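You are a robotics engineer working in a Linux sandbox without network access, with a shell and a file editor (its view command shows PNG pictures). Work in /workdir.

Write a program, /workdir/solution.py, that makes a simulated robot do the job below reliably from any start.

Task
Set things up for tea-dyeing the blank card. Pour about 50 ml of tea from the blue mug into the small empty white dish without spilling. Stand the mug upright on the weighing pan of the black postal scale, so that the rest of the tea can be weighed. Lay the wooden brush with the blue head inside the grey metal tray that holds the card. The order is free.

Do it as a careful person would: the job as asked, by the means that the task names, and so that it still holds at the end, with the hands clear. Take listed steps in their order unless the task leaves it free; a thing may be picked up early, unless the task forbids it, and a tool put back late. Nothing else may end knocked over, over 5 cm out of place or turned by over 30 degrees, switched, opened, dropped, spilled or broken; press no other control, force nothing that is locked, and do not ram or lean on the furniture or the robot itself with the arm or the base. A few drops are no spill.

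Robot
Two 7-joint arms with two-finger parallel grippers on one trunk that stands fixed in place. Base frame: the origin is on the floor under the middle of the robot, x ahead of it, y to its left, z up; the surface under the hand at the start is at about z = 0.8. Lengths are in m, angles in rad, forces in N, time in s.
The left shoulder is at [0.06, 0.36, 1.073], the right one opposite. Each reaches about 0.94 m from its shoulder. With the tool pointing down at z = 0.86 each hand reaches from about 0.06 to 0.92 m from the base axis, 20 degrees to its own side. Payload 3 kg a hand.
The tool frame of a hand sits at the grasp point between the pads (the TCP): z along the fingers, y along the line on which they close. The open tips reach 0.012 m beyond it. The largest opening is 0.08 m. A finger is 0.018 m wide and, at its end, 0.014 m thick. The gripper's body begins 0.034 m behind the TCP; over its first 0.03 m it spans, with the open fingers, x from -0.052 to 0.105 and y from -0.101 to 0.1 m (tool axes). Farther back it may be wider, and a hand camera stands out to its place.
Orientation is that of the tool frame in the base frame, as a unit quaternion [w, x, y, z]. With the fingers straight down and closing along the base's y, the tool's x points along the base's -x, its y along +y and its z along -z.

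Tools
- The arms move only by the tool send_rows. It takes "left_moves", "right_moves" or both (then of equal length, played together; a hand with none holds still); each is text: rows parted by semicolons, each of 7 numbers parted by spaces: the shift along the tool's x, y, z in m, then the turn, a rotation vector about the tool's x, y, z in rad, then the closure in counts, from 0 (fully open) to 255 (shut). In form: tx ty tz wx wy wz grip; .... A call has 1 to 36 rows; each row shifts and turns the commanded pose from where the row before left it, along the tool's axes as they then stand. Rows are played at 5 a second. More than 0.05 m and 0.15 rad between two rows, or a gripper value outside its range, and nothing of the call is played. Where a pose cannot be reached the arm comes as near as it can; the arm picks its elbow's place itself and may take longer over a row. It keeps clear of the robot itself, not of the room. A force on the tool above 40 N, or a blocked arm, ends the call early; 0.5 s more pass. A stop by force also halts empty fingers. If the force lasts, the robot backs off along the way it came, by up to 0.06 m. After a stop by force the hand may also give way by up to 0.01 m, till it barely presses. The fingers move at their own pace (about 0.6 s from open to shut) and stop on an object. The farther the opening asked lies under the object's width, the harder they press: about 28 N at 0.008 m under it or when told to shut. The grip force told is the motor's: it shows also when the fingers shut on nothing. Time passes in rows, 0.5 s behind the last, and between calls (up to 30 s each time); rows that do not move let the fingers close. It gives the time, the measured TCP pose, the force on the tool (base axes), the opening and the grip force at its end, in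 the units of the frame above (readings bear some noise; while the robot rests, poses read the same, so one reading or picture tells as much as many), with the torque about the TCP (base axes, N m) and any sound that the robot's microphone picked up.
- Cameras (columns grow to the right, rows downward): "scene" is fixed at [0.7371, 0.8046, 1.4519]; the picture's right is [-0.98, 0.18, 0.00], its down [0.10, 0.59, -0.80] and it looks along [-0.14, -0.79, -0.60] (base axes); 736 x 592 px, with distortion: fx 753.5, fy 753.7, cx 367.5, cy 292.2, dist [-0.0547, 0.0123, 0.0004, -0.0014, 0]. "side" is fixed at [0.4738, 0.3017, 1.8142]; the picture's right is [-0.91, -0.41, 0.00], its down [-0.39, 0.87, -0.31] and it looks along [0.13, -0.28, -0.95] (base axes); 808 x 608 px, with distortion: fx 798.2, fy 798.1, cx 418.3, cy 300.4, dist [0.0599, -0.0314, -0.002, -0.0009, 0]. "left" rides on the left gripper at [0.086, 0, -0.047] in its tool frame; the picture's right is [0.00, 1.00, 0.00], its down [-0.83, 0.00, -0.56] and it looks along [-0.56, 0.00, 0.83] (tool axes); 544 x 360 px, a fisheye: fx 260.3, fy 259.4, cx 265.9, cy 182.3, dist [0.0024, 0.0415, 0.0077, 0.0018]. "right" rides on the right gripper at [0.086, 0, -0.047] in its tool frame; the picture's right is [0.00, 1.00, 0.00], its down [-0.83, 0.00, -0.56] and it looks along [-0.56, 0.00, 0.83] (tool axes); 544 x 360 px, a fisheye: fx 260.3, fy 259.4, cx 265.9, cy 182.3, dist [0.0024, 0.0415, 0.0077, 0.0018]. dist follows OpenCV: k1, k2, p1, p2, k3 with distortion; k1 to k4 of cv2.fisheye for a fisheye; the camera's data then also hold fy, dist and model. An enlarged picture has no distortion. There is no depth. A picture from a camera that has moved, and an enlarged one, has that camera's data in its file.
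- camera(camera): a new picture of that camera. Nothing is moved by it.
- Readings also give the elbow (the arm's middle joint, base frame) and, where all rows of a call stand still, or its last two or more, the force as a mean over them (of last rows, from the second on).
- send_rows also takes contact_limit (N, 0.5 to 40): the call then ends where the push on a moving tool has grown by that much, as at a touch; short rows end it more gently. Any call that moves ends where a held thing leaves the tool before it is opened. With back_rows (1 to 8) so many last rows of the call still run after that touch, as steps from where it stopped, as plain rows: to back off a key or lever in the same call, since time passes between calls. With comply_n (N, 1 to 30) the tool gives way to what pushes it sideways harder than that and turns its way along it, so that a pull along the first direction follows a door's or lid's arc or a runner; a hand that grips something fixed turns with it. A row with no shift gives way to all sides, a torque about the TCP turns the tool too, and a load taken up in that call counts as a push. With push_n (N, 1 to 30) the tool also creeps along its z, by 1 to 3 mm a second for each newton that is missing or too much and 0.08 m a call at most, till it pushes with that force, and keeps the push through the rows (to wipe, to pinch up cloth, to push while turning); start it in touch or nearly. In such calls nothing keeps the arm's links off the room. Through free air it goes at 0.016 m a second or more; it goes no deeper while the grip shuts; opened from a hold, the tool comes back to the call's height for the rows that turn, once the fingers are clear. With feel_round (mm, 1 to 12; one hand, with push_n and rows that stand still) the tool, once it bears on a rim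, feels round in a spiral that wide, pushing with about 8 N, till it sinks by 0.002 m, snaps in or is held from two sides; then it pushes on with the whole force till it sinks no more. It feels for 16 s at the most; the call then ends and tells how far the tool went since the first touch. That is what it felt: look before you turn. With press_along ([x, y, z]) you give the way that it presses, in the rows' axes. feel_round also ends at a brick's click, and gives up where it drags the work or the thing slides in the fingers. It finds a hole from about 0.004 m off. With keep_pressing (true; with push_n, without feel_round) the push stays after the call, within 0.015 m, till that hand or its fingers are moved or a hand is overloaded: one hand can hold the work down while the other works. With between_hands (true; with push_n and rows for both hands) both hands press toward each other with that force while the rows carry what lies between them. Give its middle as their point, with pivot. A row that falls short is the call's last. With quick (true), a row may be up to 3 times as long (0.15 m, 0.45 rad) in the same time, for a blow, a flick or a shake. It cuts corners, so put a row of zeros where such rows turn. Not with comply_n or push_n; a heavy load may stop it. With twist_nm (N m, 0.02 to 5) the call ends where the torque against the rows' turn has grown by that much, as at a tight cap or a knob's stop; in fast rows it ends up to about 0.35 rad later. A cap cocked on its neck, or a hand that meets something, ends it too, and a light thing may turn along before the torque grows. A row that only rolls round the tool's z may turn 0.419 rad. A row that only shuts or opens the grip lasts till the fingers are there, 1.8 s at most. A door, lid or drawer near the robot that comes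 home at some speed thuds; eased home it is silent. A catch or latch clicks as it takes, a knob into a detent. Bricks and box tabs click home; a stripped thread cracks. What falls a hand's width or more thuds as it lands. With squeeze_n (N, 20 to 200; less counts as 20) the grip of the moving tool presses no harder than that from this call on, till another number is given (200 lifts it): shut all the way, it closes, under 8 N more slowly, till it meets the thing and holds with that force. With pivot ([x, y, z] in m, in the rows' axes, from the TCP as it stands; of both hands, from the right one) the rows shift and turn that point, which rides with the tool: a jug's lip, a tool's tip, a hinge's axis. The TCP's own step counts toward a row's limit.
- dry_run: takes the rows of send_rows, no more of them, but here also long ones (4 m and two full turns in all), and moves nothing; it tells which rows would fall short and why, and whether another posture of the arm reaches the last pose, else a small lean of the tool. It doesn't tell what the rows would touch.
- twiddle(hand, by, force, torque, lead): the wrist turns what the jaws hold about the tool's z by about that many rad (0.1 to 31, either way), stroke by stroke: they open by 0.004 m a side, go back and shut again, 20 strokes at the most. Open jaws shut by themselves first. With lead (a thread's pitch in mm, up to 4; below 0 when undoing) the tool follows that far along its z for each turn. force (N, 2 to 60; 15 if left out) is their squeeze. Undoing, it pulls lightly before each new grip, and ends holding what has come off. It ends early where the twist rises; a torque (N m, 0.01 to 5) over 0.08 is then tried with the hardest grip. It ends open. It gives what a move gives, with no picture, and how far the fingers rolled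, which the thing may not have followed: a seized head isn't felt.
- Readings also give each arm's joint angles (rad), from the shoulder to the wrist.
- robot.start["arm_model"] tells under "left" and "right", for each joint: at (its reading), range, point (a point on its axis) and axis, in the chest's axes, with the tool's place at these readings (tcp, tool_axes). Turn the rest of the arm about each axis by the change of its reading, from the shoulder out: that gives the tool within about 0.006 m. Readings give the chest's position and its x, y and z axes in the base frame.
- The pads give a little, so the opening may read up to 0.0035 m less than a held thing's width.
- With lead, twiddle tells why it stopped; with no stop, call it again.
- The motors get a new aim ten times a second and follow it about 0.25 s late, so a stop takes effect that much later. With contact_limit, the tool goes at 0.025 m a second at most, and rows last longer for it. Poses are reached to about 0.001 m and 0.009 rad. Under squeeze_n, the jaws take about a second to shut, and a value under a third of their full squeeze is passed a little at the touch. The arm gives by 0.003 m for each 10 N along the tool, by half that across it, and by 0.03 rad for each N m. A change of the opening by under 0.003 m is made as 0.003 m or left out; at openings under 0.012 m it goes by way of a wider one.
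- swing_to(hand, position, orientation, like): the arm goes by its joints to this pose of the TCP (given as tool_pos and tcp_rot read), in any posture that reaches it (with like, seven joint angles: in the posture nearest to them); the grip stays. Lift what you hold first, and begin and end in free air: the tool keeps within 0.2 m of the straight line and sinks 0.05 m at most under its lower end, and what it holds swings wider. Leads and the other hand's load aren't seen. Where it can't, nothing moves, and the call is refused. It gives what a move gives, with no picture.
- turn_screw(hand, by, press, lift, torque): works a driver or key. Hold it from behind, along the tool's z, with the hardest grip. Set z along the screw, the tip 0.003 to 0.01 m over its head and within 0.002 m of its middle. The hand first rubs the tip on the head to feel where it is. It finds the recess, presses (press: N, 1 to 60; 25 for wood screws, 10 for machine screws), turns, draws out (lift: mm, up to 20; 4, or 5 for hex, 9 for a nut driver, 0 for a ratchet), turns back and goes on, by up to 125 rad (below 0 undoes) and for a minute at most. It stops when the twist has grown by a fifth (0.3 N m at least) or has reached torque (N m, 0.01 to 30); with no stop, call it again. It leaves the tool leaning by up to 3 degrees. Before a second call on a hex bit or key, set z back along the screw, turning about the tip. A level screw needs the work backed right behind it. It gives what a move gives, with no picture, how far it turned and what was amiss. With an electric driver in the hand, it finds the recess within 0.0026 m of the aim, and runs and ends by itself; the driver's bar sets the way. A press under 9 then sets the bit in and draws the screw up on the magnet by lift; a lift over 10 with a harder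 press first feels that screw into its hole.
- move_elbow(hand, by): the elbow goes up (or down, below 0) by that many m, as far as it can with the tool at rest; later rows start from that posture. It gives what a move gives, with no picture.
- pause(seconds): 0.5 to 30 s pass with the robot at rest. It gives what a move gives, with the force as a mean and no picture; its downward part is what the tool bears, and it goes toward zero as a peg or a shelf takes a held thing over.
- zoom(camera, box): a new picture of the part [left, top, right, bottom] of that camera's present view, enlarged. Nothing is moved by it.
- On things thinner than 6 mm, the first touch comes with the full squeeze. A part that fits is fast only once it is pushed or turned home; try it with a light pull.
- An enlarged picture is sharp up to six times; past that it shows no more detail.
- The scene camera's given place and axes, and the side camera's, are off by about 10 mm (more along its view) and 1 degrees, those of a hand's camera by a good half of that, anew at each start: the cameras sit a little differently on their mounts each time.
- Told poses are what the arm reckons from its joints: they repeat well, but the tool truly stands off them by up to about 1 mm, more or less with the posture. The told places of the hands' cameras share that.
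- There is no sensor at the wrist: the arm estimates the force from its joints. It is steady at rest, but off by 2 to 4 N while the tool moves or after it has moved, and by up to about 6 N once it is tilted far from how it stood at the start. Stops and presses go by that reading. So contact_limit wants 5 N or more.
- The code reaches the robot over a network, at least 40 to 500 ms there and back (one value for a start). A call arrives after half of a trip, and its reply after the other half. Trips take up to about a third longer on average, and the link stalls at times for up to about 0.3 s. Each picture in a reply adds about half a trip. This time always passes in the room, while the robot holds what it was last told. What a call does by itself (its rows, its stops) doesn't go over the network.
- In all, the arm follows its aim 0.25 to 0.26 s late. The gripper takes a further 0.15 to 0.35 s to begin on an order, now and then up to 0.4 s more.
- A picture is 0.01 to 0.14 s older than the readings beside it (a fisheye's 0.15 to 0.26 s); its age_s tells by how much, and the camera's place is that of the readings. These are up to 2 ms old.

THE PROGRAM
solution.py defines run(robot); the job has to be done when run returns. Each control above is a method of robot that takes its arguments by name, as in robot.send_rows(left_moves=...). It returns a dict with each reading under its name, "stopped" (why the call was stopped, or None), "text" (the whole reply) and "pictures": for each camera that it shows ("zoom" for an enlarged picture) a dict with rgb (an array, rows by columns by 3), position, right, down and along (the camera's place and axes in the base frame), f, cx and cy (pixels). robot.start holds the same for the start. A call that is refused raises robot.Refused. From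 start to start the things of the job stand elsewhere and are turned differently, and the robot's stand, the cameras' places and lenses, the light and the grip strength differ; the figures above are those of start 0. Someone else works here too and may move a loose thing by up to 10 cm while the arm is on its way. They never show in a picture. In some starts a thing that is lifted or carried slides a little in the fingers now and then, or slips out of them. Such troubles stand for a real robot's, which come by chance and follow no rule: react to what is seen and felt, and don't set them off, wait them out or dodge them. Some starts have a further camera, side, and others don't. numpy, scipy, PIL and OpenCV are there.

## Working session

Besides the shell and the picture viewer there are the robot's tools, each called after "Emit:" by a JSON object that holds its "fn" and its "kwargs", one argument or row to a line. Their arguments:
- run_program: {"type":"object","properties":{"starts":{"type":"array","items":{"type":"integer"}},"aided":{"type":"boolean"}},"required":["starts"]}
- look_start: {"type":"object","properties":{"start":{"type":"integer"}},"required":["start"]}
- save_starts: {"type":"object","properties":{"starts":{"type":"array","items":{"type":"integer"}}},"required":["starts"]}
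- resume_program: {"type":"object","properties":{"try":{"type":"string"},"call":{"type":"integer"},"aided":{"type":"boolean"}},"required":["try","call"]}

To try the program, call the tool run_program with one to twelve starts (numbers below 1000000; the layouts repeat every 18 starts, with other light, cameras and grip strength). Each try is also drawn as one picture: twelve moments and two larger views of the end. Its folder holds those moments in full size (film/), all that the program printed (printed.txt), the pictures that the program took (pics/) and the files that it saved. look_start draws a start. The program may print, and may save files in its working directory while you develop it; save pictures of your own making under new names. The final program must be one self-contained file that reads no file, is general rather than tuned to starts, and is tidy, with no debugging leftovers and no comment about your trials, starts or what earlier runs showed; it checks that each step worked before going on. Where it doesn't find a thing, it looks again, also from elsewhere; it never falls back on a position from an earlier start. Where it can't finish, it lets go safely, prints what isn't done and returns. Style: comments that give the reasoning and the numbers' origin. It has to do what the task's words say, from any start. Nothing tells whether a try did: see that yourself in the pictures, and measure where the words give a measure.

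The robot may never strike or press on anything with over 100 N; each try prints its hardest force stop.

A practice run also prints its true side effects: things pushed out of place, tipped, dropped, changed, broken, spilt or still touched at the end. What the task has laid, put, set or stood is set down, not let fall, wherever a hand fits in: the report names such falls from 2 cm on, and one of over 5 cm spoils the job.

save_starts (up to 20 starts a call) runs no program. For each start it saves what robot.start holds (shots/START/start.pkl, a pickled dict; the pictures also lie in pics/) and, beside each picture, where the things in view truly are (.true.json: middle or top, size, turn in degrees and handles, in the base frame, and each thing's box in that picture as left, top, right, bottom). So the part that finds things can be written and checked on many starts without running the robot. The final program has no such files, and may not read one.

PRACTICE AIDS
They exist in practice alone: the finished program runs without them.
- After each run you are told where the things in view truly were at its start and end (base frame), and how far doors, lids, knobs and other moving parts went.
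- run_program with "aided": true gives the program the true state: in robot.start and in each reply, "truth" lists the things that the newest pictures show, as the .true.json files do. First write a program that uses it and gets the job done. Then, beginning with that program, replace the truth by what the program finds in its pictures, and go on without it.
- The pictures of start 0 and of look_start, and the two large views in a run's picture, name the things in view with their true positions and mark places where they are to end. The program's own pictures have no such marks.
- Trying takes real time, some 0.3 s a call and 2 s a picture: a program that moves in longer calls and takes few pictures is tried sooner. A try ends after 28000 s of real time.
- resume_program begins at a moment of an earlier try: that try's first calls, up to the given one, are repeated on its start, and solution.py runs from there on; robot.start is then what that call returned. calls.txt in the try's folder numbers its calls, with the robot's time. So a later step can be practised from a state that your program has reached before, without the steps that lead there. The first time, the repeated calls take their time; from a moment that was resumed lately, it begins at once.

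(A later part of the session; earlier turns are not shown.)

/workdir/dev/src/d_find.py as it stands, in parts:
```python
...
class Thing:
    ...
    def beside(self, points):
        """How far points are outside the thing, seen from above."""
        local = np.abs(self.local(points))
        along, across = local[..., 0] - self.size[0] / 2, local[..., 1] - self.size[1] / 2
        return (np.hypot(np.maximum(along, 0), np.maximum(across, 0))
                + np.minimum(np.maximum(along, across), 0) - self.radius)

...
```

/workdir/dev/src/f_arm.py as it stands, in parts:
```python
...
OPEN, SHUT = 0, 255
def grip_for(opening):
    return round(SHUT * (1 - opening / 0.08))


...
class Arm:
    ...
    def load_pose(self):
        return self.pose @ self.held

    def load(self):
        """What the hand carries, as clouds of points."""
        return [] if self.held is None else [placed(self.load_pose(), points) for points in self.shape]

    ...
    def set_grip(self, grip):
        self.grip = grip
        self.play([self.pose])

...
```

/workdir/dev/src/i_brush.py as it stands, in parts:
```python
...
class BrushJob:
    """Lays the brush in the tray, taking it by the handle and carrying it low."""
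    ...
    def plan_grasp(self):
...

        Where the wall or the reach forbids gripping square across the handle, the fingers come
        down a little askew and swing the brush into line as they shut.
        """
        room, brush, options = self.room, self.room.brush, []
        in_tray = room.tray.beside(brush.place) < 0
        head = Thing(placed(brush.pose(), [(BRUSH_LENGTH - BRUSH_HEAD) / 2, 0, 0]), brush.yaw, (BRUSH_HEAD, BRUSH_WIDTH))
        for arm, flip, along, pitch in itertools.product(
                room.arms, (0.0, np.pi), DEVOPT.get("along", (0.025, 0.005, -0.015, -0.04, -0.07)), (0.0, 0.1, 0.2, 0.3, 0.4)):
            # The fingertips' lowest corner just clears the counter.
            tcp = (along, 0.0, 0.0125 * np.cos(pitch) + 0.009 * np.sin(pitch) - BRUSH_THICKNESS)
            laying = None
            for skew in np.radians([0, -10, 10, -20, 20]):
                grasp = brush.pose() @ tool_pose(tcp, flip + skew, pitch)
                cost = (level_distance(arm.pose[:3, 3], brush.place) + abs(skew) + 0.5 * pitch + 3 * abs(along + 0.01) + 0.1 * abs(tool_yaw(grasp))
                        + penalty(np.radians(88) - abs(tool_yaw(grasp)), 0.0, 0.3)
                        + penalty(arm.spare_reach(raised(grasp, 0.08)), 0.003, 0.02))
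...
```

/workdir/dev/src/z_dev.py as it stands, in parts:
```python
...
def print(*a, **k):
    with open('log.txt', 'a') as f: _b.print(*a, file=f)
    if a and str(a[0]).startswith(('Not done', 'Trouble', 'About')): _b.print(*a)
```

```bash
cd /workdir/dev && sed -i 's/DEVOPT.get("along", (0.025, 0.005, -0.015, -0.04, -0.07))/(0.025, 0.005, -0.015, -0.04, -0.07)/' src/i_brush.py && cat exp/fallk.py | head -20; cat > exp/droprim.py <<'E'
_run = run
def run(robot):
    key = tuple(np.round(robot.start["left_tool_pos"], 4))
    thr = THR.get(key, 0.0)
    print("THR", thr)
    hold = BrushJob.holding
    state = {"dropped": False}
    def holding(self):
        arm = self.arm
        if not state["dropped"]:
            b = self.room.tray.beside(arm.load_pose()[:3, 3])
            if b < thr:
                state["dropped"] = True
                print("DROP", round(b, 3))
                arm.set_grip(grip_for(0.04)); arm.set_grip(SHUT)
                globals()["BRUSH_LEG"] = 0.06
        return hold(self)
    BrushJob.holding = holding
    globals()["BRUSH_LEG"] = 0.018
    _run(robot)
E
python3 - <<'E'
import pickle,numpy as np
T={}
for s,t in zip((1,4,5,7,8,9,10,13,15,16),(0.05,0.03,0.015,0.005,-0.005,-0.02,-0.035,0.02,-0.01,0.0)):
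    d=pickle.load(open('/workdir/shots/%d/start.pkl'%s,'rb')); T[tuple(float(x) for x in np.round(d['left_tool_pos'],4))]=t
open('exp/droprim.py','a').write('THR = %r\n'%T)
E
./x.sh droprim "DEVOPT.update(record=True,skip='TeaJob')"
```

```text
KEYS={(0.4976, 0.2276, 1.109): 0, (0.4804, 0.1953, 1.1557): 1, (0.6098, 0.2035, 1.1533): 2, (0.5306, 0.2347, 1.0707): 3, (0.5634, 0.1819, 1.0781): 4, (0.5282, 0.2735, 1.1609): 5, (0.5693, 0.2385, 1.0794): 6, (0.4681, 0.2583, 1.1239): 7, (0.4599, 0.301, 1.0614): 8, (0.5269, 0.2824, 1.159): 9, (0.4749, 0.3037, 1.0895): 10, (0.565, 0.2242, 1.1644): 11, (0.6179, 0.3262, 1.1124): 12, (0.5412, 0.3266, 1.0952): 13, (0.5674, 0.2071, 1.1649): 14, (0.5763, 0.2251, 1.1509): 15, (0.6043, 0.3359, 1.1583): 16, (0.458, 0.1591, 1.162): 17, (0.5523, 0.2774, 1.1574): 18, (0.544, 0.2262, 1.0917): 19, (0.598, 0.1627, 1.1579): 20, (0.5968, 0.3493, 1.0749): 21, (0.504, 0.171, 1.1061): 22, (0.5422, 0.3057, 1.1423): 23, (0.4462, 0.1903, 1.1589): 24, (0.5417, 0.3017, 1.1564): 25, (0.5172, 0.258, 1.1542): 26, (0.4521, 0.2843, 1.0909): 27, (0.5249, 0.2405, 1.1705): 28, (0.6099, 0.291, 1.1221): 29, (0.4747, 0.2866, 1.1544): 30, (0.5043, 0.3027, 1.1038): 31, (0.5809, 0.2777, 1.1632): 32, (0.501, 0.2498, 1.0768): 33, (0.5793, 0.2818, 1.0853): 34, (0.5047, 0.1202, 1.1414): 35, (0.5674, 0.3634, 1.1369): 36, (0.5628, 0.3051, 1.1564): 37, (0.4708, 0.2243, 1.1284): 38, (0.4798, 0.2305, 1.0742): 39, (0.6538, 0.2433, 1.0793): 40, (0.5597, 0.3846, 1.1617): 41, (0.577, 0.2093, 1.1222): 42, (0.5836, 0.3547, 1.0962): 43, (0.5198, 0.3029, 1.0646): 44, (0.4721, 0.2832, 1.1236): 45, (0.572, 0.2536, 1.0783): 46, (0.482, 0.197, 1.1438): 47, (0.4584, 0.266, 1.1649): 48, (0.4478, 0.2687, 1.1586): 49, (0.5585, 0.1897, 1.0995): 50, (0.5215, 0.2536, 1.078): 51, (0.4903, 0.2196, 1.0862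): 52, (0.5815, 0.2387, 1.1153): 53}
DEVOPT.update(record=True, display=True)
TESTS = {4: 'carry', 9: 'carrym', 1: 'dish', 6: 'scale', 10: 'tray', 12: 'mug', 14: 'double', 17: 'double'}
_run = run
def run(robot):
    import types
    key = KEYS[tuple(robot.start["left_tool_pos"])]
    test = TESTS.get(key, '')
    print('TEST', key, test)
    state = {'n': 0}
    if test.startswith('carry'):
        ch = Room.cheapest
        def cheapest(self, options):
            if options and len(options[0]) == 5 and isinstance(options[0][4], bool) and level_distance(self.mug.place, self.scale.place) > 0.06:
                options = [o for o in options if not o[4]]
                if test == 'carrym':
                    options = [o for o in options if tool_yaw(np.linalg.inv(o[3])) * o[1].side > 0]
            return ch(self, options)
        Room.cheapest = cheapest
    if test in ('dish', 'scale'):
```

Emit:
{"fn": "run_program", "kwargs": {
  "starts": [1,4,5,7,8,9,10,13,15,16]
}}

```text
start 1: the program ran to its end; ended at 106 s after 64 calls; force stops 0; side effects: none; picture: runs/036_start1/film.png
truly, at the start (base frame, m): mug middle [0.811, 0.073, 0.847], turned 141.0 degrees; dye dish middle [0.547, 0.121, 0.815], turned -163.0 degrees; postal scale pan top [0.578, 0.276, 0.818], turned -90.0 degrees; paste brush middle [0.77, -0.126, 0.806], turned -97.0 degrees; dyeing tray top [0.569, -0.109, 0.802], turned -97.0 degrees; spray bottle trigger middle [0.78, -0.264, 0.98], turned to -0.0 degrees (shut 0.0, open 20.0); postal scale tare button middle [0.474, 0.221, 0.819], slid to -0.0 (shut 0.0, open 0.002); sponge middle [0.54, -0.35, 0.816]; dyeing tray middle [0.569, -0.109, 0.807], turned -97.0 degrees; blank dyeing card middle [0.569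, -0.109, 0.802], turned -94.0 degrees; postal scale middle [0.56, 0.276, 0.809], turned -90.0 degrees; spray bottle middle [0.78, -0.295, 0.912], turned -90.0 degrees; wax pellet middle [0.579, 0.401, 0.805], turned -39.0 degrees; wax pellet middle [0.601, 0.404, 0.805], turned 29.0 degrees; wax pellet middle [0.581, 0.423, 0.805], turned -56.0 degrees; wax pellet middle [0.619, 0.406, 0.805], turned 97.0 degrees
truly, at the end (base frame, m): mug middle [0.811, 0.073, 0.847], turned 141.0 degrees; dye dish middle [0.547, 0.121, 0.815], turned -163.0 degrees; postal scale pan top [0.578, 0.276, 0.818], turned -90.0 degrees; paste brush middle [0.566, -0.111, 0.808], turned -121.0 degrees; dyeing tray top [0.569, -0.109, 0.802], turned -97.0 degrees; bee seal die middle [0.5, 0.51, 0.844], turned -90.0 degrees; sponge middle [0.54, -0.35, 0.816]; wax pellet middle [0.581, 0.423, 0.805], turned -56.0 degrees; wax pellet middle [0.579, 0.401, 0.805], turned -39.0 degrees; stone tile middle [0.51, 0.62, 0.804], turned -90.0 degrees; wax pellet middle [0.597, 0.454, 0.805], turned -22.0 degrees; wax pellet middle [0.597, 0.439, 0.805], turned -5.0 degrees; wax pellet middle [0.599, 0.424, 0.805], turned 12.0 degrees; wax pellet tray middle [0.6, 0.43, 0.806], turned -90.0 degrees; wax pellet middle [0.601, 0.404, 0.805], turned 29.0 degrees; postal scale tare button middle [0.474, 0.221, 0.819], slid to -0.0 (shut 0.0, open 0.002)
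truly, parts that move: spray bottle trigger turns from 0 (shut) to 20 (open) degrees: -0 at the start, -0 to -0 on the way, -0 at the end; postal scale tare button slides from 0 (shut) to 2 (open) mm: -0 at the start, -0 to -0 on the way, -0 at the end; right supply cupboard door turns from 0 (shut) to 108 (open) degrees: 0 at the start, 0 to 0 on the way, 0 at the end

start 4: the program ran to its end; ended at 463 s after 251 calls; force stops 0; side effects: paste brush was let fall 2 cm into its place; picture: runs/036_start4/film.png
truly, at the start (base frame, m): mug middle [0.81, -0.167, 0.847], turned 153.0 degrees; dye dish middle [0.53, 0.045, 0.815], turned -90.0 degrees; postal scale pan top [0.578, 0.185, 0.818], turned -90.0 degrees; paste brush middle [0.71, -0.215, 0.806], turned -90.0 degrees; dyeing tray top [0.56, -0.135, 0.802], turned -90.0 degrees; spray bottle trigger middle [0.78, -0.354, 0.98], turned to -0.0 degrees (shut 0.0, open 20.0); postal scale middle [0.56, 0.185, 0.809], turned -90.0 degrees; sponge middle [0.54, -0.35, 0.816]; postal scale tare button middle [0.474, 0.13, 0.819], slid to -0.0 (shut 0.0, open 0.002); spray bottle middle [0.78, -0.385, 0.912], turned -90.0 degrees; wax pellet middle [0.579, 0.401, 0.805], turned -39.0 degrees; wax pellet middle [0.601, 0.404, 0.805], turned 29.0 degrees; dyeing tray middle [0.56, -0.135, 0.807], turned -90.0 degrees; blank dyeing card middle [0.56, -0.135, 0.802], turned -87.0 degrees; wax pellet middle [0.619, 0.406, 0.805], turned 97.0 degrees; paste tin middle [0.79, 0.265, 0.811], turned -90.0 degrees
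truly, at the end (base frame, m): mug middle [0.81, -0.167, 0.847], turned 153.0 degrees; dye dish middle [0.53, 0.045, 0.815], turned -90.0 degrees; postal scale pan top [0.578, 0.185, 0.818], turned -90.0 degrees; paste brush middle [0.66, -0.195, 0.812], turned -100.0 degrees; dyeing tray top [0.555, -0.132, 0.802], turned -92.0 degrees; bee seal die middle [0.5, 0.51, 0.844], turned -90.0 degrees; sponge middle [0.54, -0.35, 0.816]; wax pellet middle [0.581, 0.423, 0.805], turned -56.0 degrees; wax pellet middle [0.583, 0.442, 0.805], turned -73.0 degrees; wax pellet middle [0.584, 0.457, 0.805], turned -90.0 degrees; wax pellet middle [0.579, 0.401, 0.805], turned -39.0 degrees; stone tile middle [0.51, 0.62, 0.804], turned -90.0 degrees; wax pellet middle [0.597, 0.454, 0.805], turned -22.0 degrees; wax pellet middle [0.597, 0.439, 0.805], turned -5.0 degrees; wax pellet middle [0.599, 0.424, 0.805], turned 12.0 degrees; wax pellet tray middle [0.6, 0.43, 0.806], turned -90.0 degrees
truly, parts that move: spray bottle trigger turns from 0 (shut) to 20 (open) degrees: -0 at the start, -0 to -0 on the way, -0 at the end; postal scale tare button slides from 0 (shut) to 2 (open) mm: -0 at the start, -0 to -0 on the way, -0 at the end; right supply cupboard door turns from 0 (shut) to 108 (open) degrees: 0 at the start, 0 to 0 on the way, 0 at the end
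Not done: the brush is not in the tray

start 5: the program ran to its end; ended at 131 s after 84 calls; force stops 0; side effects: none; picture: runs/036_start5/film.png
truly, at the start (base frame, m): mug middle [0.732, 0.075, 0.847], turned 96.0 degrees; dye dish middle [0.48, 0.136, 0.815], turned -90.0 degrees; postal scale pan top [0.528, 0.276, 0.818], turned -90.0 degrees; paste brush middle [0.728, -0.109, 0.806], turned 9.0 degrees; dyeing tray top [0.51, -0.044, 0.802], turned -90.0 degrees; spray bottle trigger middle [0.73, -0.264, 0.98], turned to -0.0 degrees (shut 0.0, open 20.0); spray bottle middle [0.73, -0.295, 0.912], turned -90.0 degrees; postal scale middle [0.51, 0.276, 0.809], turned -90.0 degrees; dyeing tray middle [0.51, -0.044, 0.807], turned -90.0 degrees; blank dyeing card middle [0.51, -0.044, 0.802], turned -87.0 degrees; postal scale tare button middle [0.424, 0.221, 0.819], slid to -0.0 (shut 0.0, open 0.002); wax pellet middle [0.529, 0.401, 0.805], turned -39.0 degrees; wax pellet middle [0.551, 0.404, 0.805], turned 29.0 degrees; wax pellet middle [0.569, 0.406, 0.805], turned 97.0 degrees; wax pellet middle [0.531, 0.423, 0.805], turned -56.0 degrees; wax pellet middle [0.549, 0.424, 0.805], turned 12.0 degrees
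truly, at the end (base frame, m): mug middle [0.732, 0.075, 0.847], turned 96.0 degrees; dye dish middle [0.48, 0.136, 0.815], turned -90.0 degrees; postal scale pan top [0.528, 0.276, 0.818], turned -90.0 degrees; paste brush middle [0.502, -0.055, 0.808], turned 64.0 degrees; dyeing tray top [0.51, -0.044, 0.802], turned -90.0 degrees; bee seal die middle [0.45, 0.51, 0.844], turned -90.0 degrees; sponge middle [0.49, -0.35, 0.816]; wax pellet middle [0.533, 0.442, 0.805], turned -73.0 degrees; wax pellet middle [0.531, 0.423, 0.805], turned -56.0 degrees; wax pellet middle [0.534, 0.457, 0.805], turned -90.0 degrees; wax pellet middle [0.529, 0.401, 0.805], turned -39.0 degrees; wax pellet middle [0.547, 0.454, 0.805], turned -22.0 degrees; wax pellet middle [0.547, 0.439, 0.805], turned -5.0 degrees; wax pellet middle [0.549, 0.424, 0.805], turned 12.0 degrees; wax pellet tray middle [0.55, 0.43, 0.806], turned -90.0 degrees; wax pellet middle [0.551, 0.404, 0.805], turned 29.0 degrees
truly, parts that move: spray bottle trigger turns from 0 (shut) to 20 (open) degrees: -0 at the start, -0 to -0 on the way, -0 at the end; postal scale tare button slides from 0 (shut) to 2 (open) mm: -0 at the start, -0 to -0 on the way, -0 at the end; right supply cupboard door turns from 0 (shut) to 108 (open) degrees: 0 at the start, 0 to 0 on the way, 0 at the end

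start 7: the program ran to its end; ended at 359 s after 209 calls; force stops 0; side effects: none; picture: runs/036_start7/film.png
truly, at the start (base frame, m): mug middle [0.782, 0.076, 0.847], turned 79.0 degrees; dye dish middle [0.554, 0.13, 0.815], turned -90.0 degrees; postal scale pan top [0.602, 0.27, 0.818], turned -90.0 degrees; paste brush middle [0.788, -0.117, 0.806], turned 120.0 degrees; dyeing tray top [0.584, -0.05, 0.802], turned -90.0 degrees; postal scale tare button middle [0.498, 0.215, 0.819], slid to -0.0 (shut 0.0, open 0.002); dyeing tray middle [0.584, -0.05, 0.807], turned -90.0 degrees; blank dyeing card middle [0.584, -0.05, 0.802], turned -87.0 degrees; postal scale middle [0.584, 0.27, 0.809], turned -90.0 degrees; spray bottle trigger middle [0.804, -0.269, 0.98], turned to -0.0 degrees (shut 0.0, open 20.0); sponge middle [0.54, -0.3, 0.816]; wax pellet middle [0.579, 0.451, 0.805], turned -39.0 degrees; wax pellet middle [0.601, 0.454, 0.805], turned 29.0 degrees; wax pellet middle [0.582, 0.473, 0.805], turned -56.0 degrees; wax pellet middle [0.619, 0.456, 0.805], turned 97.0 degrees; wax pellet middle [0.599, 0.474, 0.805], turned 12.0 degrees
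truly, at the end (base frame, m): mug middle [0.782, 0.076, 0.847], turned 79.0 degrees; dye dish middle [0.554, 0.13, 0.815], turned -90.0 degrees; postal scale pan top [0.602, 0.27, 0.818], turned -90.0 degrees; paste brush middle [0.571, -0.07, 0.808], turned -120.0 degrees; dyeing tray top [0.584, -0.05, 0.802], turned -90.0 degrees; bee seal die middle [0.5, 0.56, 0.844], turned -90.0 degrees; sponge middle [0.54, -0.3, 0.816]; wax pellet middle [0.579, 0.451, 0.805], turned -39.0 degrees; wax pellet middle [0.582, 0.473, 0.805], turned -56.0 degrees; wax pellet middle [0.583, 0.492, 0.805], turned -73.0 degrees; wax pellet middle [0.584, 0.507, 0.805], turned -90.0 degrees; wax pellet middle [0.599, 0.474, 0.805], turned 12.0 degrees; wax pellet middle [0.597, 0.489, 0.805], turned -5.0 degrees; wax pellet middle [0.601, 0.454, 0.805], turned 29.0 degrees; wax pellet middle [0.597, 0.504, 0.805], turned -22.0 degrees; wax pellet tray middle [0.6, 0.48, 0.806], turned -90.0 degrees
truly, parts that move: postal scale tare button slides from 0 (shut) to 2 (open) mm: -0 at the start, -0 to -0 on the way, -0 at the end; spray bottle trigger turns from 0 (shut) to 20 (open) degrees: -0 at the start, -0 to -0 on the way, -0 at the end; right supply cupboard door turns from 0 (shut) to 108 (open) degrees: 0 at the start, 0 to 0 on the way, 0 at the end

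start 8: the program ran to its end; ended at 404 s after 308 calls; force stops 0; side effects: paste brush was let fall 2 cm into its place; picture: runs/036_start8/film.png
truly, at the start (base frame, m): mug middle [0.756, 0.221, 0.847], turned -22.0 degrees; dye dish middle [0.53, 0.129, 0.815], turned -90.0 degrees; postal scale pan top [0.578, 0.269, 0.818], turned -90.0 degrees; paste brush middle [0.6, -0.255, 0.806], turned 178.0 degrees; dyeing tray top [0.679, -0.058, 0.802], turned 2.0 degrees; spray bottle trigger middle [0.78, -0.27, 0.98], turned to -0.0 degrees (shut 0.0, open 20.0); postal scale tare button middle [0.474, 0.214, 0.819], slid to -0.0 (shut 0.0, open 0.002); postal scale middle [0.56, 0.269, 0.809], turned -90.0 degrees; wax pellet middle [0.579, 0.401, 0.805], turned -39.0 degrees; bee seal die middle [0.5, 0.51, 0.844], turned -90.0 degrees; wax pellet middle [0.581, 0.423, 0.805], turned -56.0 degrees; wax pellet middle [0.601, 0.404, 0.805], turned 29.0 degrees; wax pellet middle [0.599, 0.424, 0.805], turned 12.0 degrees; wax pellet middle [0.583, 0.442, 0.805], turned -73.0 degrees; wax pellet middle [0.619, 0.406, 0.805], turned 97.0 degrees; wax pellet tray middle [0.6, 0.43, 0.806], turned -90.0 degrees
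truly, at the end (base frame, m): mug middle [0.756, 0.221, 0.847], turned -22.0 degrees; dye dish middle [0.53, 0.129, 0.815], turned -90.0 degrees; postal scale pan top [0.578, 0.269, 0.818], turned -90.0 degrees; paste brush middle [0.658, -0.128, 0.819], turned 165.0 degrees; dyeing tray top [0.69, -0.053, 0.802], turned 2.0 degrees; bee seal die middle [0.5, 0.51, 0.844], turned -90.0 degrees; sponge middle [0.54, -0.35, 0.816]; wax pellet middle [0.581, 0.423, 0.805], turned -56.0 degrees; wax pellet middle [0.583, 0.442, 0.805], turned -73.0 degrees; wax pellet middle [0.584, 0.457, 0.805], turned -90.0 degrees; wax pellet middle [0.579, 0.401, 0.805], turned -39.0 degrees; stone tile middle [0.51, 0.62, 0.804], turned -90.0 degrees; wax pellet middle [0.597, 0.454, 0.805], turned -22.0 degrees; wax pellet middle [0.597, 0.439, 0.805], turned -5.0 degrees; wax pellet middle [0.599, 0.424, 0.805], turned 12.0 degrees; wax pellet tray middle [0.6, 0.43, 0.806], turned -90.0 degrees
truly, parts that move: spray bottle trigger turns from 0 (shut) to 20 (open) degrees: -0 at the start, -0 to -0 on the way, -0 at the end; postal scale tare button slides from 0 (shut) to 2 (open) mm: -0 at the start, -0 to -0 on the way, -0 at the end; right supply cupboard door turns from 0 (shut) to 108 (open) degrees: 0 at the start, 0 to 0 on the way, 0 at the end
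Not done: the brush is not in the tray

start 9: the program ran to its end; ended at 103 s after 69 calls; force stops 0; side effects: none; picture: runs/036_start9/film.png
truly, at the start (base frame, m): mug middle [0.799, 0.152, 0.847], turned 73.0 degrees; dye dish middle [0.58, 0.144, 0.815], turned -90.0 degrees; postal scale pan top [0.628, 0.284, 0.818], turned -90.0 degrees; paste brush middle [0.769, -0.072, 0.806], turned 78.0 degrees; dyeing tray top [0.621, -0.175, 0.802], turned 88.0 degrees; spray bottle trigger middle [0.83, -0.255, 0.98], turned to -0.0 degrees (shut 0.0, open 20.0); dyeing tray middle [0.621, -0.175, 0.807], turned 88.0 degrees; blank dyeing card middle [0.621, -0.175, 0.802], turned 91.0 degrees; postal scale tare button middle [0.524, 0.229, 0.819], slid to -0.0 (shut 0.0, open 0.002); spray bottle middle [0.83, -0.286, 0.912], turned -90.0 degrees; postal scale middle [0.61, 0.284, 0.809], turned -90.0 degrees; sponge middle [0.59, -0.35, 0.816]; bee seal die middle [0.55, 0.51, 0.844], turned -90.0 degrees; wax pellet middle [0.629, 0.401, 0.805], turned -39.0 degrees; wax pellet middle [0.651, 0.404, 0.805], turned 29.0 degrees; wax pellet middle [0.631, 0.423, 0.805], turned -56.0 degrees
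truly, at the end (base frame, m): mug middle [0.799, 0.152, 0.847], turned 73.0 degrees; dye dish middle [0.58, 0.144, 0.815], turned -90.0 degrees; postal scale pan top [0.628, 0.284, 0.818], turned -90.0 degrees; paste brush middle [0.622, -0.171, 0.808], turned 63.0 degrees; dyeing tray top [0.621, -0.175, 0.802], turned 88.0 degrees; bee seal die middle [0.55, 0.51, 0.844], turned -90.0 degrees; sponge middle [0.59, -0.35, 0.816]; postal scale tare button middle [0.524, 0.229, 0.819], slid to -0.0 (shut 0.0, open 0.002); stone tile middle [0.56, 0.62, 0.804], turned -90.0 degrees; wax pellet middle [0.631, 0.423, 0.805], turned -56.0 degrees; wax pellet middle [0.629, 0.401, 0.805], turned -39.0 degrees; wax pellet middle [0.647, 0.454, 0.805], turned -22.0 degrees; wax pellet middle [0.647, 0.439, 0.805], turned -5.0 degrees; wax pellet middle [0.649, 0.424, 0.805], turned 12.0 degrees; wax pellet tray middle [0.65, 0.43, 0.806], turned -90.0 degrees; wax pellet middle [0.651, 0.404, 0.805], turned 29.0 degrees
truly, parts that move: spray bottle trigger turns from 0 (shut) to 20 (open) degrees: -0 at the start, -0 to -0 on the way, -0 at the end; postal scale tare button slides from 0 (shut) to 2 (open) mm: -0 at the start, -0 to -0 on the way, -0 at the end; right supply cupboard door turns from 0 (shut) to 108 (open) degrees: 0 at the start, 0 to 0 on the way, 0 at the end

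start 10: the program ran to its end; ended at 161 s after 101 calls; force stops 0; side effects: none; picture: runs/036_start10/film.png
truly, at the start (base frame, m): mug middle [0.707, 0.192, 0.847], turned 79.0 degrees; dye dish middle [0.48, 0.121, 0.815], turned -90.0 degrees; postal scale pan top [0.528, 0.261, 0.818], turned -90.0 degrees; paste brush middle [0.715, -0.083, 0.806], turned 108.0 degrees; dyeing tray top [0.529, -0.166, 0.802], turned -94.0 degrees; spray bottle trigger middle [0.73, -0.278, 0.98], turned to -0.0 degrees (shut 0.0, open 20.0); postal scale middle [0.51, 0.261, 0.809], turned -90.0 degrees; postal scale tare button middle [0.424, 0.206, 0.819], slid to -0.0 (shut 0.0, open 0.002); spray bottle middle [0.73, -0.309, 0.912], turned -90.0 degrees; wax pellet middle [0.529, 0.401, 0.805], turned -39.0 degrees; dyeing tray middle [0.529, -0.166, 0.807], turned -94.0 degrees; blank dyeing card middle [0.529, -0.166, 0.802], turned -91.0 degrees; wax pellet middle [0.551, 0.404, 0.805], turned 29.0 degrees; wax pellet middle [0.531, 0.423, 0.805], turned -56.0 degrees; wax pellet middle [0.569, 0.406, 0.805], turned 97.0 degrees; wax pellet middle [0.549, 0.424, 0.805], turned 12.0 degrees
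truly, at the end (base frame, m): mug middle [0.707, 0.192, 0.847], turned 79.0 degrees; dye dish middle [0.48, 0.121, 0.815], turned -90.0 degrees; postal scale pan top [0.528, 0.261, 0.818], turned -90.0 degrees; paste brush middle [0.522, -0.177, 0.808], turned -119.0 degrees; dyeing tray top [0.529, -0.167, 0.802], turned -94.0 degrees; bee seal die middle [0.45, 0.51, 0.844], turned -90.0 degrees; sponge middle [0.49, -0.35, 0.816]; wax pellet middle [0.533, 0.442, 0.805], turned -73.0 degrees; wax pellet middle [0.531, 0.423, 0.805], turned -56.0 degrees; wax pellet middle [0.534, 0.457, 0.805], turned -90.0 degrees; wax pellet middle [0.529, 0.401, 0.805], turned -39.0 degrees; wax pellet middle [0.547, 0.454, 0.805], turned -22.0 degrees; wax pellet middle [0.547, 0.439, 0.805], turned -5.0 degrees; wax pellet middle [0.549, 0.424, 0.805], turned 12.0 degrees; wax pellet tray middle [0.55, 0.43, 0.806], turned -90.0 degrees; wax pellet middle [0.551, 0.404, 0.805], turned 29.0 degrees
truly, parts that move: spray bottle trigger turns from 0 (shut) to 20 (open) degrees: -0 at the start, -0 to -0 on the way, -0 at the end; postal scale tare button slides from 0 (shut) to 2 (open) mm: -0 at the start, -0 to -0 on the way, -0 at the end; right supply cupboard door turns from 0 (shut) to 108 (open) degrees: 0 at the start, 0 to 0 on the way, 0 at the end

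start 13: the program ran to its end; ended at 122 s after 80 calls; force stops 0; side effects: none; picture: runs/036_start13/film.png
truly, at the start (base frame, m): mug middle [0.788, 0.239, 0.847], turned 73.0 degrees; dye dish middle [0.53, 0.197, 0.815], turned -90.0 degrees; postal scale pan top [0.578, 0.337, 0.818], turned -90.0 degrees; paste brush middle [0.649, -0.293, 0.806], turned -97.0 degrees; dyeing tray top [0.56, 0.017, 0.802], turned -90.0 degrees; postal scale middle [0.56, 0.337, 0.809], turned -90.0 degrees; postal scale tare button middle [0.474, 0.282, 0.819], slid to -0.0 (shut 0.0, open 0.002); spray bottle trigger middle [0.78, -0.202, 0.98], turned to -0.0 degrees (shut 0.0, open 20.0); wax pellet middle [0.601, 0.454, 0.805], turned 29.0 degrees; wax pellet middle [0.582, 0.473, 0.805], turned -56.0 degrees; wax pellet middle [0.599, 0.474, 0.805], turned 12.0 degrees; wax pellet middle [0.621, 0.472, 0.805], turned 80.0 degrees; wax pellet tray middle [0.6, 0.48, 0.806], turned -90.0 degrees; wax pellet middle [0.583, 0.492, 0.805], turned -73.0 degrees; wax pellet middle [0.597, 0.489, 0.805], turned -5.0 degrees; bee seal die middle [0.5, 0.56, 0.844], turned -90.0 degrees
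truly, at the end (base frame, m): mug middle [0.788, 0.239, 0.847], turned 73.0 degrees; dye dish middle [0.53, 0.197, 0.815], turned -90.0 degrees; postal scale pan top [0.578, 0.337, 0.818], turned -90.0 degrees; paste brush middle [0.553, 0.007, 0.808], turned -116.0 degrees; dyeing tray top [0.561, 0.017, 0.802], turned -90.0 degrees; bee seal die middle [0.5, 0.56, 0.844], turned -90.0 degrees; sponge middle [0.54, -0.3, 0.816]; postal scale tare button middle [0.474, 0.282, 0.819], slid to -0.0 (shut 0.0, open 0.002); wax pellet middle [0.582, 0.473, 0.805], turned -56.0 degrees; postal scale middle [0.56, 0.337, 0.809], turned -90.0 degrees; wax pellet middle [0.597, 0.489, 0.805], turned -5.0 degrees; wax pellet tray middle [0.6, 0.48, 0.806], turned -90.0 degrees; stone tile middle [0.51, 0.67, 0.804], turned -90.0 degrees; wax warmer switch middle [0.639, 0.61, 0.822], turned to 8.0 degrees (shut 8.0, open -8.0); spray bottle trigger middle [0.78, -0.202, 0.98], turned to -0.0 degrees (shut 0.0, open 20.0)
truly, parts that move: postal scale tare button slides from 0 (shut) to 2 (open) mm: -0 at the start, -0 to -0 on the way, -0 at the end; spray bottle trigger turns from 0 (shut) to 20 (open) degrees: -0 at the start, -0 to -0 on the way, -0 at the end; right supply cupboard door turns from 0 (shut) to 108 (open) degrees: 0 at the start, 0 to 0 on the way, 0 at the end; wax warmer switch turns from 8 (shut) to -8 (open) degrees: 8 at the start, 8 to 8 on the way, 8 at the end

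start 15: the program ran to its end; ended at 123 s after 73 calls; force stops 0; side effects: none; picture: runs/036_start15/film.png
truly, at the start (base frame, m): mug middle [0.763, 0.085, 0.847], turned 168.0 degrees; dye dish middle [0.526, 0.08, 0.815], turned -90.0 degrees; postal scale pan top [0.574, 0.22, 0.818], turned -90.0 degrees; paste brush middle [0.706, -0.119, 0.806], turned 58.0 degrees; dyeing tray top [0.502, -0.14, 0.802], turned -101.0 degrees; postal scale middle [0.556, 0.22, 0.809], turned -90.0 degrees; spray bottle trigger middle [0.776, -0.319, 0.98], turned to -0.0 degrees (shut 0.0, open 20.0); postal scale tare button middle [0.47, 0.165, 0.819], slid to -0.0 (shut 0.0, open 0.002); dyeing tray middle [0.502, -0.14, 0.807], turned -101.0 degrees; blank dyeing card middle [0.502, -0.14, 0.802], turned -98.0 degrees; sponge middle [0.49, -0.35, 0.816]; wax pellet middle [0.551, 0.404, 0.805], turned 29.0 degrees; wax pellet middle [0.569, 0.406, 0.805], turned 97.0 degrees; wax pellet middle [0.529, 0.401, 0.805], turned -39.0 degrees; wax pellet middle [0.571, 0.422, 0.805], turned 80.0 degrees; wax pellet middle [0.549, 0.424, 0.805], turned 12.0 degrees
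truly, at the end (base frame, m): mug middle [0.763, 0.085, 0.847], turned 168.0 degrees; dye dish middle [0.526, 0.08, 0.815], turned -90.0 degrees; postal scale pan top [0.574, 0.22, 0.818], turned -90.0 degrees; paste brush middle [0.502, -0.146, 0.808], turned 53.0 degrees; dyeing tray top [0.502, -0.14, 0.802], turned -101.0 degrees; bee seal die middle [0.45, 0.51, 0.844], turned -90.0 degrees; sponge middle [0.49, -0.35, 0.816]; wax pellet middle [0.533, 0.442, 0.805], turned -73.0 degrees; wax pellet middle [0.531, 0.423, 0.805], turned -56.0 degrees; wax pellet middle [0.534, 0.457, 0.805], turned -90.0 degrees; wax pellet middle [0.529, 0.401, 0.805], turned -39.0 degrees; wax pellet middle [0.547, 0.454, 0.805], turned -22.0 degrees; wax pellet middle [0.547, 0.439, 0.805], turned -5.0 degrees; wax pellet middle [0.549, 0.424, 0.805], turned 12.0 degrees; wax pellet tray middle [0.55, 0.43, 0.806], turned -90.0 degrees; wax pellet middle [0.551, 0.404, 0.805], turned 29.0 degrees
truly, parts that move: spray bottle trigger turns from 0 (shut) to 20 (open) degrees: -0 at the start, -0 to -0 on the way, -0 at the end; postal scale tare button slides from 0 (shut) to 2 (open) mm: -0 at the start, -0 to -0 on the way, -0 at the end; right supply cupboard door turns from 0 (shut) to 108 (open) degrees: 0 at the start, 0 to 0 on the way, 0 at the end

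start 16: the program ran to its end; ended at 145 s after 102 calls; force stops 0; side effects: none; picture: runs/036_start16/film.png
truly, at the start (base frame, m): mug middle [0.86, 0.109, 0.847], turned -168.0 degrees; dye dish middle [0.58, 0.124, 0.815], turned -90.0 degrees; postal scale pan top [0.628, 0.264, 0.818], turned -90.0 degrees; paste brush middle [0.815, -0.101, 0.806], turned -143.0 degrees; dyeing tray top [0.61, -0.056, 0.802], turned -90.0 degrees; sponge middle [0.59, -0.35, 0.816]; dyeing tray middle [0.61, -0.056, 0.807], turned -90.0 degrees; blank dyeing card middle [0.61, -0.056, 0.802], turned -87.0 degrees; postal scale middle [0.61, 0.264, 0.809], turned -90.0 degrees; wax pellet middle [0.629, 0.401, 0.805], turned -39.0 degrees; bee seal die middle [0.55, 0.51, 0.844], turned -90.0 degrees; wax pellet middle [0.651, 0.404, 0.805], turned 29.0 degrees; wax pellet middle [0.631, 0.423, 0.805], turned -56.0 degrees; wax pellet middle [0.669, 0.406, 0.805], turned 97.0 degrees; spray bottle trigger middle [0.83, -0.276, 0.98], turned to -0.0 degrees (shut 0.0, open 20.0); wax pellet middle [0.649, 0.424, 0.805], turned 12.0 degrees
truly, at the end (base frame, m): mug middle [0.86, 0.109, 0.847], turned -168.0 degrees; dye dish middle [0.58, 0.124, 0.815], turned -90.0 degrees; postal scale pan top [0.628, 0.264, 0.818], turned -90.0 degrees; paste brush middle [0.604, -0.061, 0.808], turned 117.0 degrees; dyeing tray top [0.61, -0.056, 0.802], turned -90.0 degrees; bee seal die middle [0.55, 0.51, 0.844], turned -90.0 degrees; sponge middle [0.59, -0.35, 0.816]; stone tile middle [0.56, 0.62, 0.804], turned -90.0 degrees; wax pellet middle [0.631, 0.423, 0.805], turned -56.0 degrees; wax pellet middle [0.633, 0.442, 0.805], turned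 -73.0 degrees; wax pellet middle [0.634, 0.457, 0.805], turned -90.0 degrees; wax pellet middle [0.629, 0.401, 0.805], turned -39.0 degrees; postal scale tare button middle [0.524, 0.209, 0.819], slid to -0.0 (shut 0.0, open 0.002); wax pellet middle [0.647, 0.454, 0.805], turned -22.0 degrees; wax pellet middle [0.647, 0.439, 0.805], turned -5.0 degrees; wax pellet middle [0.649, 0.424, 0.805], turned 12.0 degrees
truly, parts that move: spray bottle trigger turns from 0 (shut) to 20 (open) degrees: -0 at the start, -0 to -0 on the way, -0 at the end; postal scale tare button slides from 0 (shut) to 2 (open) mm: -0 at the start, -0 to -0 on the way, -0 at the end; right supply cupboard door turns from 0 (shut) to 108 (open) degrees: 0 at the start, 0 to 0 on the way, 0 at the end
```

```bash
cd /workdir/runs
for s in 4 8 7; do echo == $s; sed -n '/DROP/,$p' 036_start$s/log.txt | grep -v "^leg\|hangs\|^shows" | sed 's/stopped in row \([0-9]*\).*as far along as t\? */row \1 /; s/array//' | cut -c1-110 | head -42; done
```

```text
== 4
DROP 0.015
lay [ 0.6617 -0.1964  0.8495] 0.0 [1.2, 0.4, 1.0]
again brush (([ 0.6682, -0.1956,  0.808 ]), -99, 1.87)
slide right 0.29 [ 0.03  -0.052  0.   ] [ 0.674 -0.196  0.822] yaw 0 pitch 0.25
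stopped right 66.1 row 5 [ 0.6753 -0.1963  0.83  ] [1.2, -0.1, 0.4]
slid [ 0.0304 -0.0517  0.0054] [-0.5, 0.2, -0.6]
detour [0.019 0.02  0.021 0.025]
again brush (([ 0.6657, -0.1888,  0.808 ]), -100, 1.83)
slide right 0.13 [ 0.03  -0.052  0.   ] [ 0.673 -0.189  0.821] yaw 0 pitch 0.1
stopped right 88.9 row 4 [ 0.6744 -0.1886  0.8296] [1.0, 0.1, 1.3]
slid [ 0.0296 -0.0516  0.0035] [-0.1, -0.1, -0.4]
detour [0.021 0.022 0.023 0.025]
again brush (([ 0.6655, -0.1897,  0.808 ]), -100, 1.84)
slide right 0.14 [ 0.03  -0.052  0.   ] [ 0.673 -0.19   0.821] yaw 0 pitch 0.1
stopped right 109.1 row 3 [ 0.6739 -0.1894  0.83  ] [-0.3, 0.0, 1.3]
again brush (([ 0.6655, -0.195 ,  0.808 ]), -99, 1.87)
slide right 0.25 [ 0.046 -0.039  0.   ] [ 0.673 -0.195  0.821] yaw 0 pitch 0.1
stopped right 123.1 row 4 [ 0.6738 -0.1946  0.8297] [0.4, -1.3, 1.1]
slid [ 0.0463 -0.0382  0.0043] [-0.1, 0.5, -0.7]
again brush (([ 0.6645, -0.1919,  0.808 ]), -100, 1.88)
slide right 0.18 [ 0.046 -0.039  0.   ] [ 0.672 -0.192  0.821] yaw 0 pitch 0.1
missed right 139.4 [ 0.672 -0.192  0.827] [0.0007 0.0001 0.003  0.0041 0.     0.0018] t: 139.4
left_tool_pos: [0.382, 0.4506, 1.1188]
left_tcp_rot: [0.051, 0.005, 0.999, -0.002]
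left_wrist_force: [0.0, -0.8, -0.2]
left_moment: [0.13, -0.16, -0.09]
left_grip_width: 0.0801
left_grip_forc
stopped right 141.1 row 4 [ 0.6724 -0.192   0.8305] [-0.5, 0.5, 1.3]
slid [ 0.0455 -0.0391  0.0048] [-0.6, 0.0, -0.5]
again brush (([ 0.6642, -0.1925,  0.808 ]), -100, 1.88)
slide right 0.18 [ 0.046 -0.039  0.   ] [ 0.672 -0.192  0.821] yaw 0 pitch 0.1
stopped right 157.4 row 3 [ 0.6721 -0.193   0.8305] [-0.1, -0.6, 1.1]
again brush (([ 0.6656, -0.194 ,  0.808 ]), -99, 1.87)
slide right 0.23 [ 0.046 -0.039  0.   ] [ 0.673 -0.191  0.821] yaw 20 pitch 0.1
stopped right 170.1 row 3 [ 0.673  -0.1917  0.832 ] [0.1, -0.1, 0.2]
wall 0.880 scale (0.554 0.182 0) tray (0.552 -0.132 88) dish None mug (0.826 -0.178 -20) brush (0.664 -0.200 -
again brush (([ 0.6658, -0.1917,  0.808 ]), -99, 1.88)
slide right 0.17 [ 0.03  -0.052  0.   ] [ 0.673 -0.194  0.821] yaw -20 pitch 0.1
stopped right 201.2 row 3 [ 0.6735 -0.1942  0.8308] [-0.5, -0.5, 1.5]
again brush (([ 0.6652, -0.1948,  0.808 ]), -99, 1.87)
slide right 0.17 [ 0.03  -0.052  0.   ] [ 0.672 -0.197  0.821] yaw -20 pitch 0.1
== 8
DROP -0.015
lay [ 0.6906 -0.1434  0.8485] 0.0 [0.1, 1.3, -1.1]
again tray (([ 0.678, -0.062,  0.814]), 4, 0.72)
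laid [ 0.6578 -0.1345  0.808 ] 166 -0.0229
again brush (([ 0.6577, -0.1309,  0.808 ]), 165, 1.78)
slide right 0.18 [ 0.016 -0.089  0.   ] [ 0.641 -0.125  0.821] yaw 0 pitch 0.1
stopped right 59.3 row 2 [ 0.6412 -0.1244  0.8365] [-0.8, 0.1, -0.6]
again tray (([ 0.676, -0.056,  0.814]), 2, 0.73)
laid [ 0.6587 -0.1341  0.808 ] 166 -0.0262
again brush (([ 0.6579, -0.1307,  0.808 ]), 165, 1.78)
slide right 0.18 [ 0.016 -0.089  0.   ] [ 0.641 -0.124  0.821] yaw 0 pitch 0.1
stopped right 73.0 row 2 [ 0.6419 -0.1242  0.8366] [-0.1, 1.0, -1.1]
again tray (([ 0.678, -0.06 ,  0.814]), 4, 0.74)
laid [ 0.6589 -0.1343  0.808 ] 166 -0.0247
again brush (([ 0.6585, -0.1305,  0.808 ]), 165, 1.78)
slide right 0.18 [ 0.016 -0.089  0.   ] [ 0.642 -0.124  0.821] yaw 0 pitch 0.1
stopped right 86.1 row 2 [ 0.6416 -0.1243  0.8367] [0.0, -1.0, -1.8]
again tray (([ 0.678, -0.056,  0.814]), 2, 0.73)
laid [ 0.6598 -0.134   0.808 ] 166 -0.0262
again brush (([ 0.6603, -0.1304,  0.808 ]), 165, 1.78)
slide right 0.18 [ 0.016 -0.089  0.   ] [ 0.644 -0.124  0.821] yaw 0 pitch 0.1
stopped right 99.6 row 2 [ 0.6441 -0.1238  0.8367] [-0.4, 0.3, -1.0]
again tray (([ 0.68 , -0.058,  0.814]), 4, 0.75)
laid [ 0.6604 -0.1336  0.808 ] 165 -0.0263
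again brush (([ 0.6599, -0.1302,  0.808 ]), 165, 1.77)
slide right 0.18 [ 0.016 -0.089  0.   ] [ 0.643 -0.124  0.821] yaw 0 pitch 0.1
stopped right 113.0 row 2 [ 0.6435 -0.1239  0.8365] [-0.2, 1.1, -1.3]
again tray (([ 0.68 , -0.058,  0.814]), 4, 0.74)
laid [ 0.66   -0.1335  0.808 ] 166 -0.026
again brush (([ 0.6599, -0.1299,  0.808 ]), 165, 1.77)
slide right 0.18 [ 0.016 -0.089  0.   ] [ 0.643 -0.124  0.821] yaw 0 pitch 0.1
stopped right 126.4 row 2 [ 0.644  -0.1232  0.8367] [-0.8, 0.8, -1.6]
again tray (([ 0.68 , -0.058,  0.814]), 4, 0.73)
laid [ 0.6608 -0.1337  0.808 ] 166 -0.0261
again brush (([ 0.661 , -0.1295,  0.808 ]), 165, 1.78)
slide right 0.18 [ 0.016 -0.089  0.   ] [ 0.645 -0.123  0.821] yaw 0 pitch 0.1
stopped right 140.3 row 2 [ 0.6445 -0.1237  0.8366] [0.6, 0.3, -2.3]
wall 0.884 scale (0.562 0.268 0) tray (0.676 -0.056 2) dish None mug (0.743 0.232 -24) brush (0.664 -0.135 166
again tray (([ 0.682, -0.058,  0.814]), 4, 0.74)
laid [ 0.6607 -0.1334  0.808 ] 165 -0.0259
again brush (([ 0.6611, -0.1297,  0.808 ]), 165, 1.78)
slide right 0.18 [ 0.016 -0.089  0.   ] [ 0.645 -0.123  0.821] yaw 0 pitch 0.1
== 7
DROP 0.001
lay [ 0.662  -0.1045  0.8502] 0.0 [-0.2, -0.5, 0.0]
again brush (([ 0.6819, -0.1193,  0.808 ]), 127, 1.66)
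grasp right 0.83 [ 0.724 -0.175  0.812] yaw -53 pitch 0.0 0.042
stopped right 76.8 row 9 [ 0.724  -0.1754  0.8124] [-0.1, 0.6, 1.0]
touch [ 0.0002 -0.     -0.0001] [-0.1, 0.6, 1.0]
shut 0.0
again brush (([ 0.6824, -0.1188,  0.808 ]), 136, 1.68)
grasp right 0.81 [ 0.733 -0.168  0.812] yaw -44 pitch 0.0 0.042
stopped right 99.1 row 9 [ 0.7327 -0.1671  0.8123] [0.3, 0.2, 0.6]
touch [ 0.0001  0.0005 -0.0002] [0.3, 0.2, 0.6]
shut 0.0
again brush (([ 0.6832, -0.1185,  0.808 ]), 144, 1.67)
grasp right 0.7 [ 0.716 -0.142  0.812] yaw -36 pitch 0.0 0.042
stopped right 120.4 row 8 [ 0.7158 -0.1415  0.812 ] [-0.5, 0.8, 0.2]
touch [ 0.0002  0.0005 -0.0005] [-0.5, 0.8, 0.2]
shut 0.0
again brush (([ 0.6852, -0.1144,  0.808 ]), 148, 1.67)
grasp right 0.7 [ 0.719 -0.135  0.812] yaw -32 pitch 0.0 0.042
stopped right 141.2 row 8 [ 0.7192 -0.1348  0.8121] [-0.2, 0.2, 1.5]
touch [ 0.      0.0006 -0.0004] [-0.2, 0.2, 1.5]
shut 0.0
again brush (([ 0.6875, -0.1085,  0.808 ]), 152, 1.66)
grasp right 0.69 [ 0.723 -0.127  0.812] yaw -28 pitch 0.0 0.042
stopped right 161.8 row 8 [ 0.7233 -0.1266  0.8124] [-0.3, 1.5, -0.1]
touch [ 0.0004  0.0005 -0.0001] [-0.3, 1.5, -0.1]
shut 0.0
again brush (([ 0.6885, -0.1036,  0.808 ]), 157, 1.66)
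grasp right 0.68 [ 0.725 -0.119  0.812] yaw -23 pitch 0.0 0.042
stopped right 182.9 row 8 [ 0.725  -0.1191  0.8124] [-0.9, 0.4, 1.5]
touch [-0.0004  0.0001 -0.0001] [-0.9, 0.4, 1.5]
shut 0.0
again brush (([ 0.6902, -0.1   ,  0.808 ]), 161, 1.66)
grasp right 0.6 [ 0.704 -0.105  0.812] yaw -19 pitch 0.0 0.042
stopped right 203.4 row 8 [ 0.7045 -0.105   0.8124] [-0.4, 0.8, 1.4]
touch [ 0.0001 -0.0002 -0.0001] [-0.4, 0.8, 1.4]
shut 0.0
wall 0.882 scale (0.586 0.268 0) tray (0.584 -0.050 -90) dish None mug (0.781 0.062 76) brush (0.696 -0.103 16
again brush (([ 0.6899, -0.0963,  0.808 ]), 164, 1.67)
grasp right 0.59 [ 0.704 -0.1    0.812] yaw -16 pitch 0.0 0.042
stopped right 242.6 row 8 [ 0.7048 -0.1011  0.8123] [-0.3, 0.3, 0.7]
touch [ 0.0005 -0.0006 -0.0002] [-0.3, 0.3, 0.7]
```

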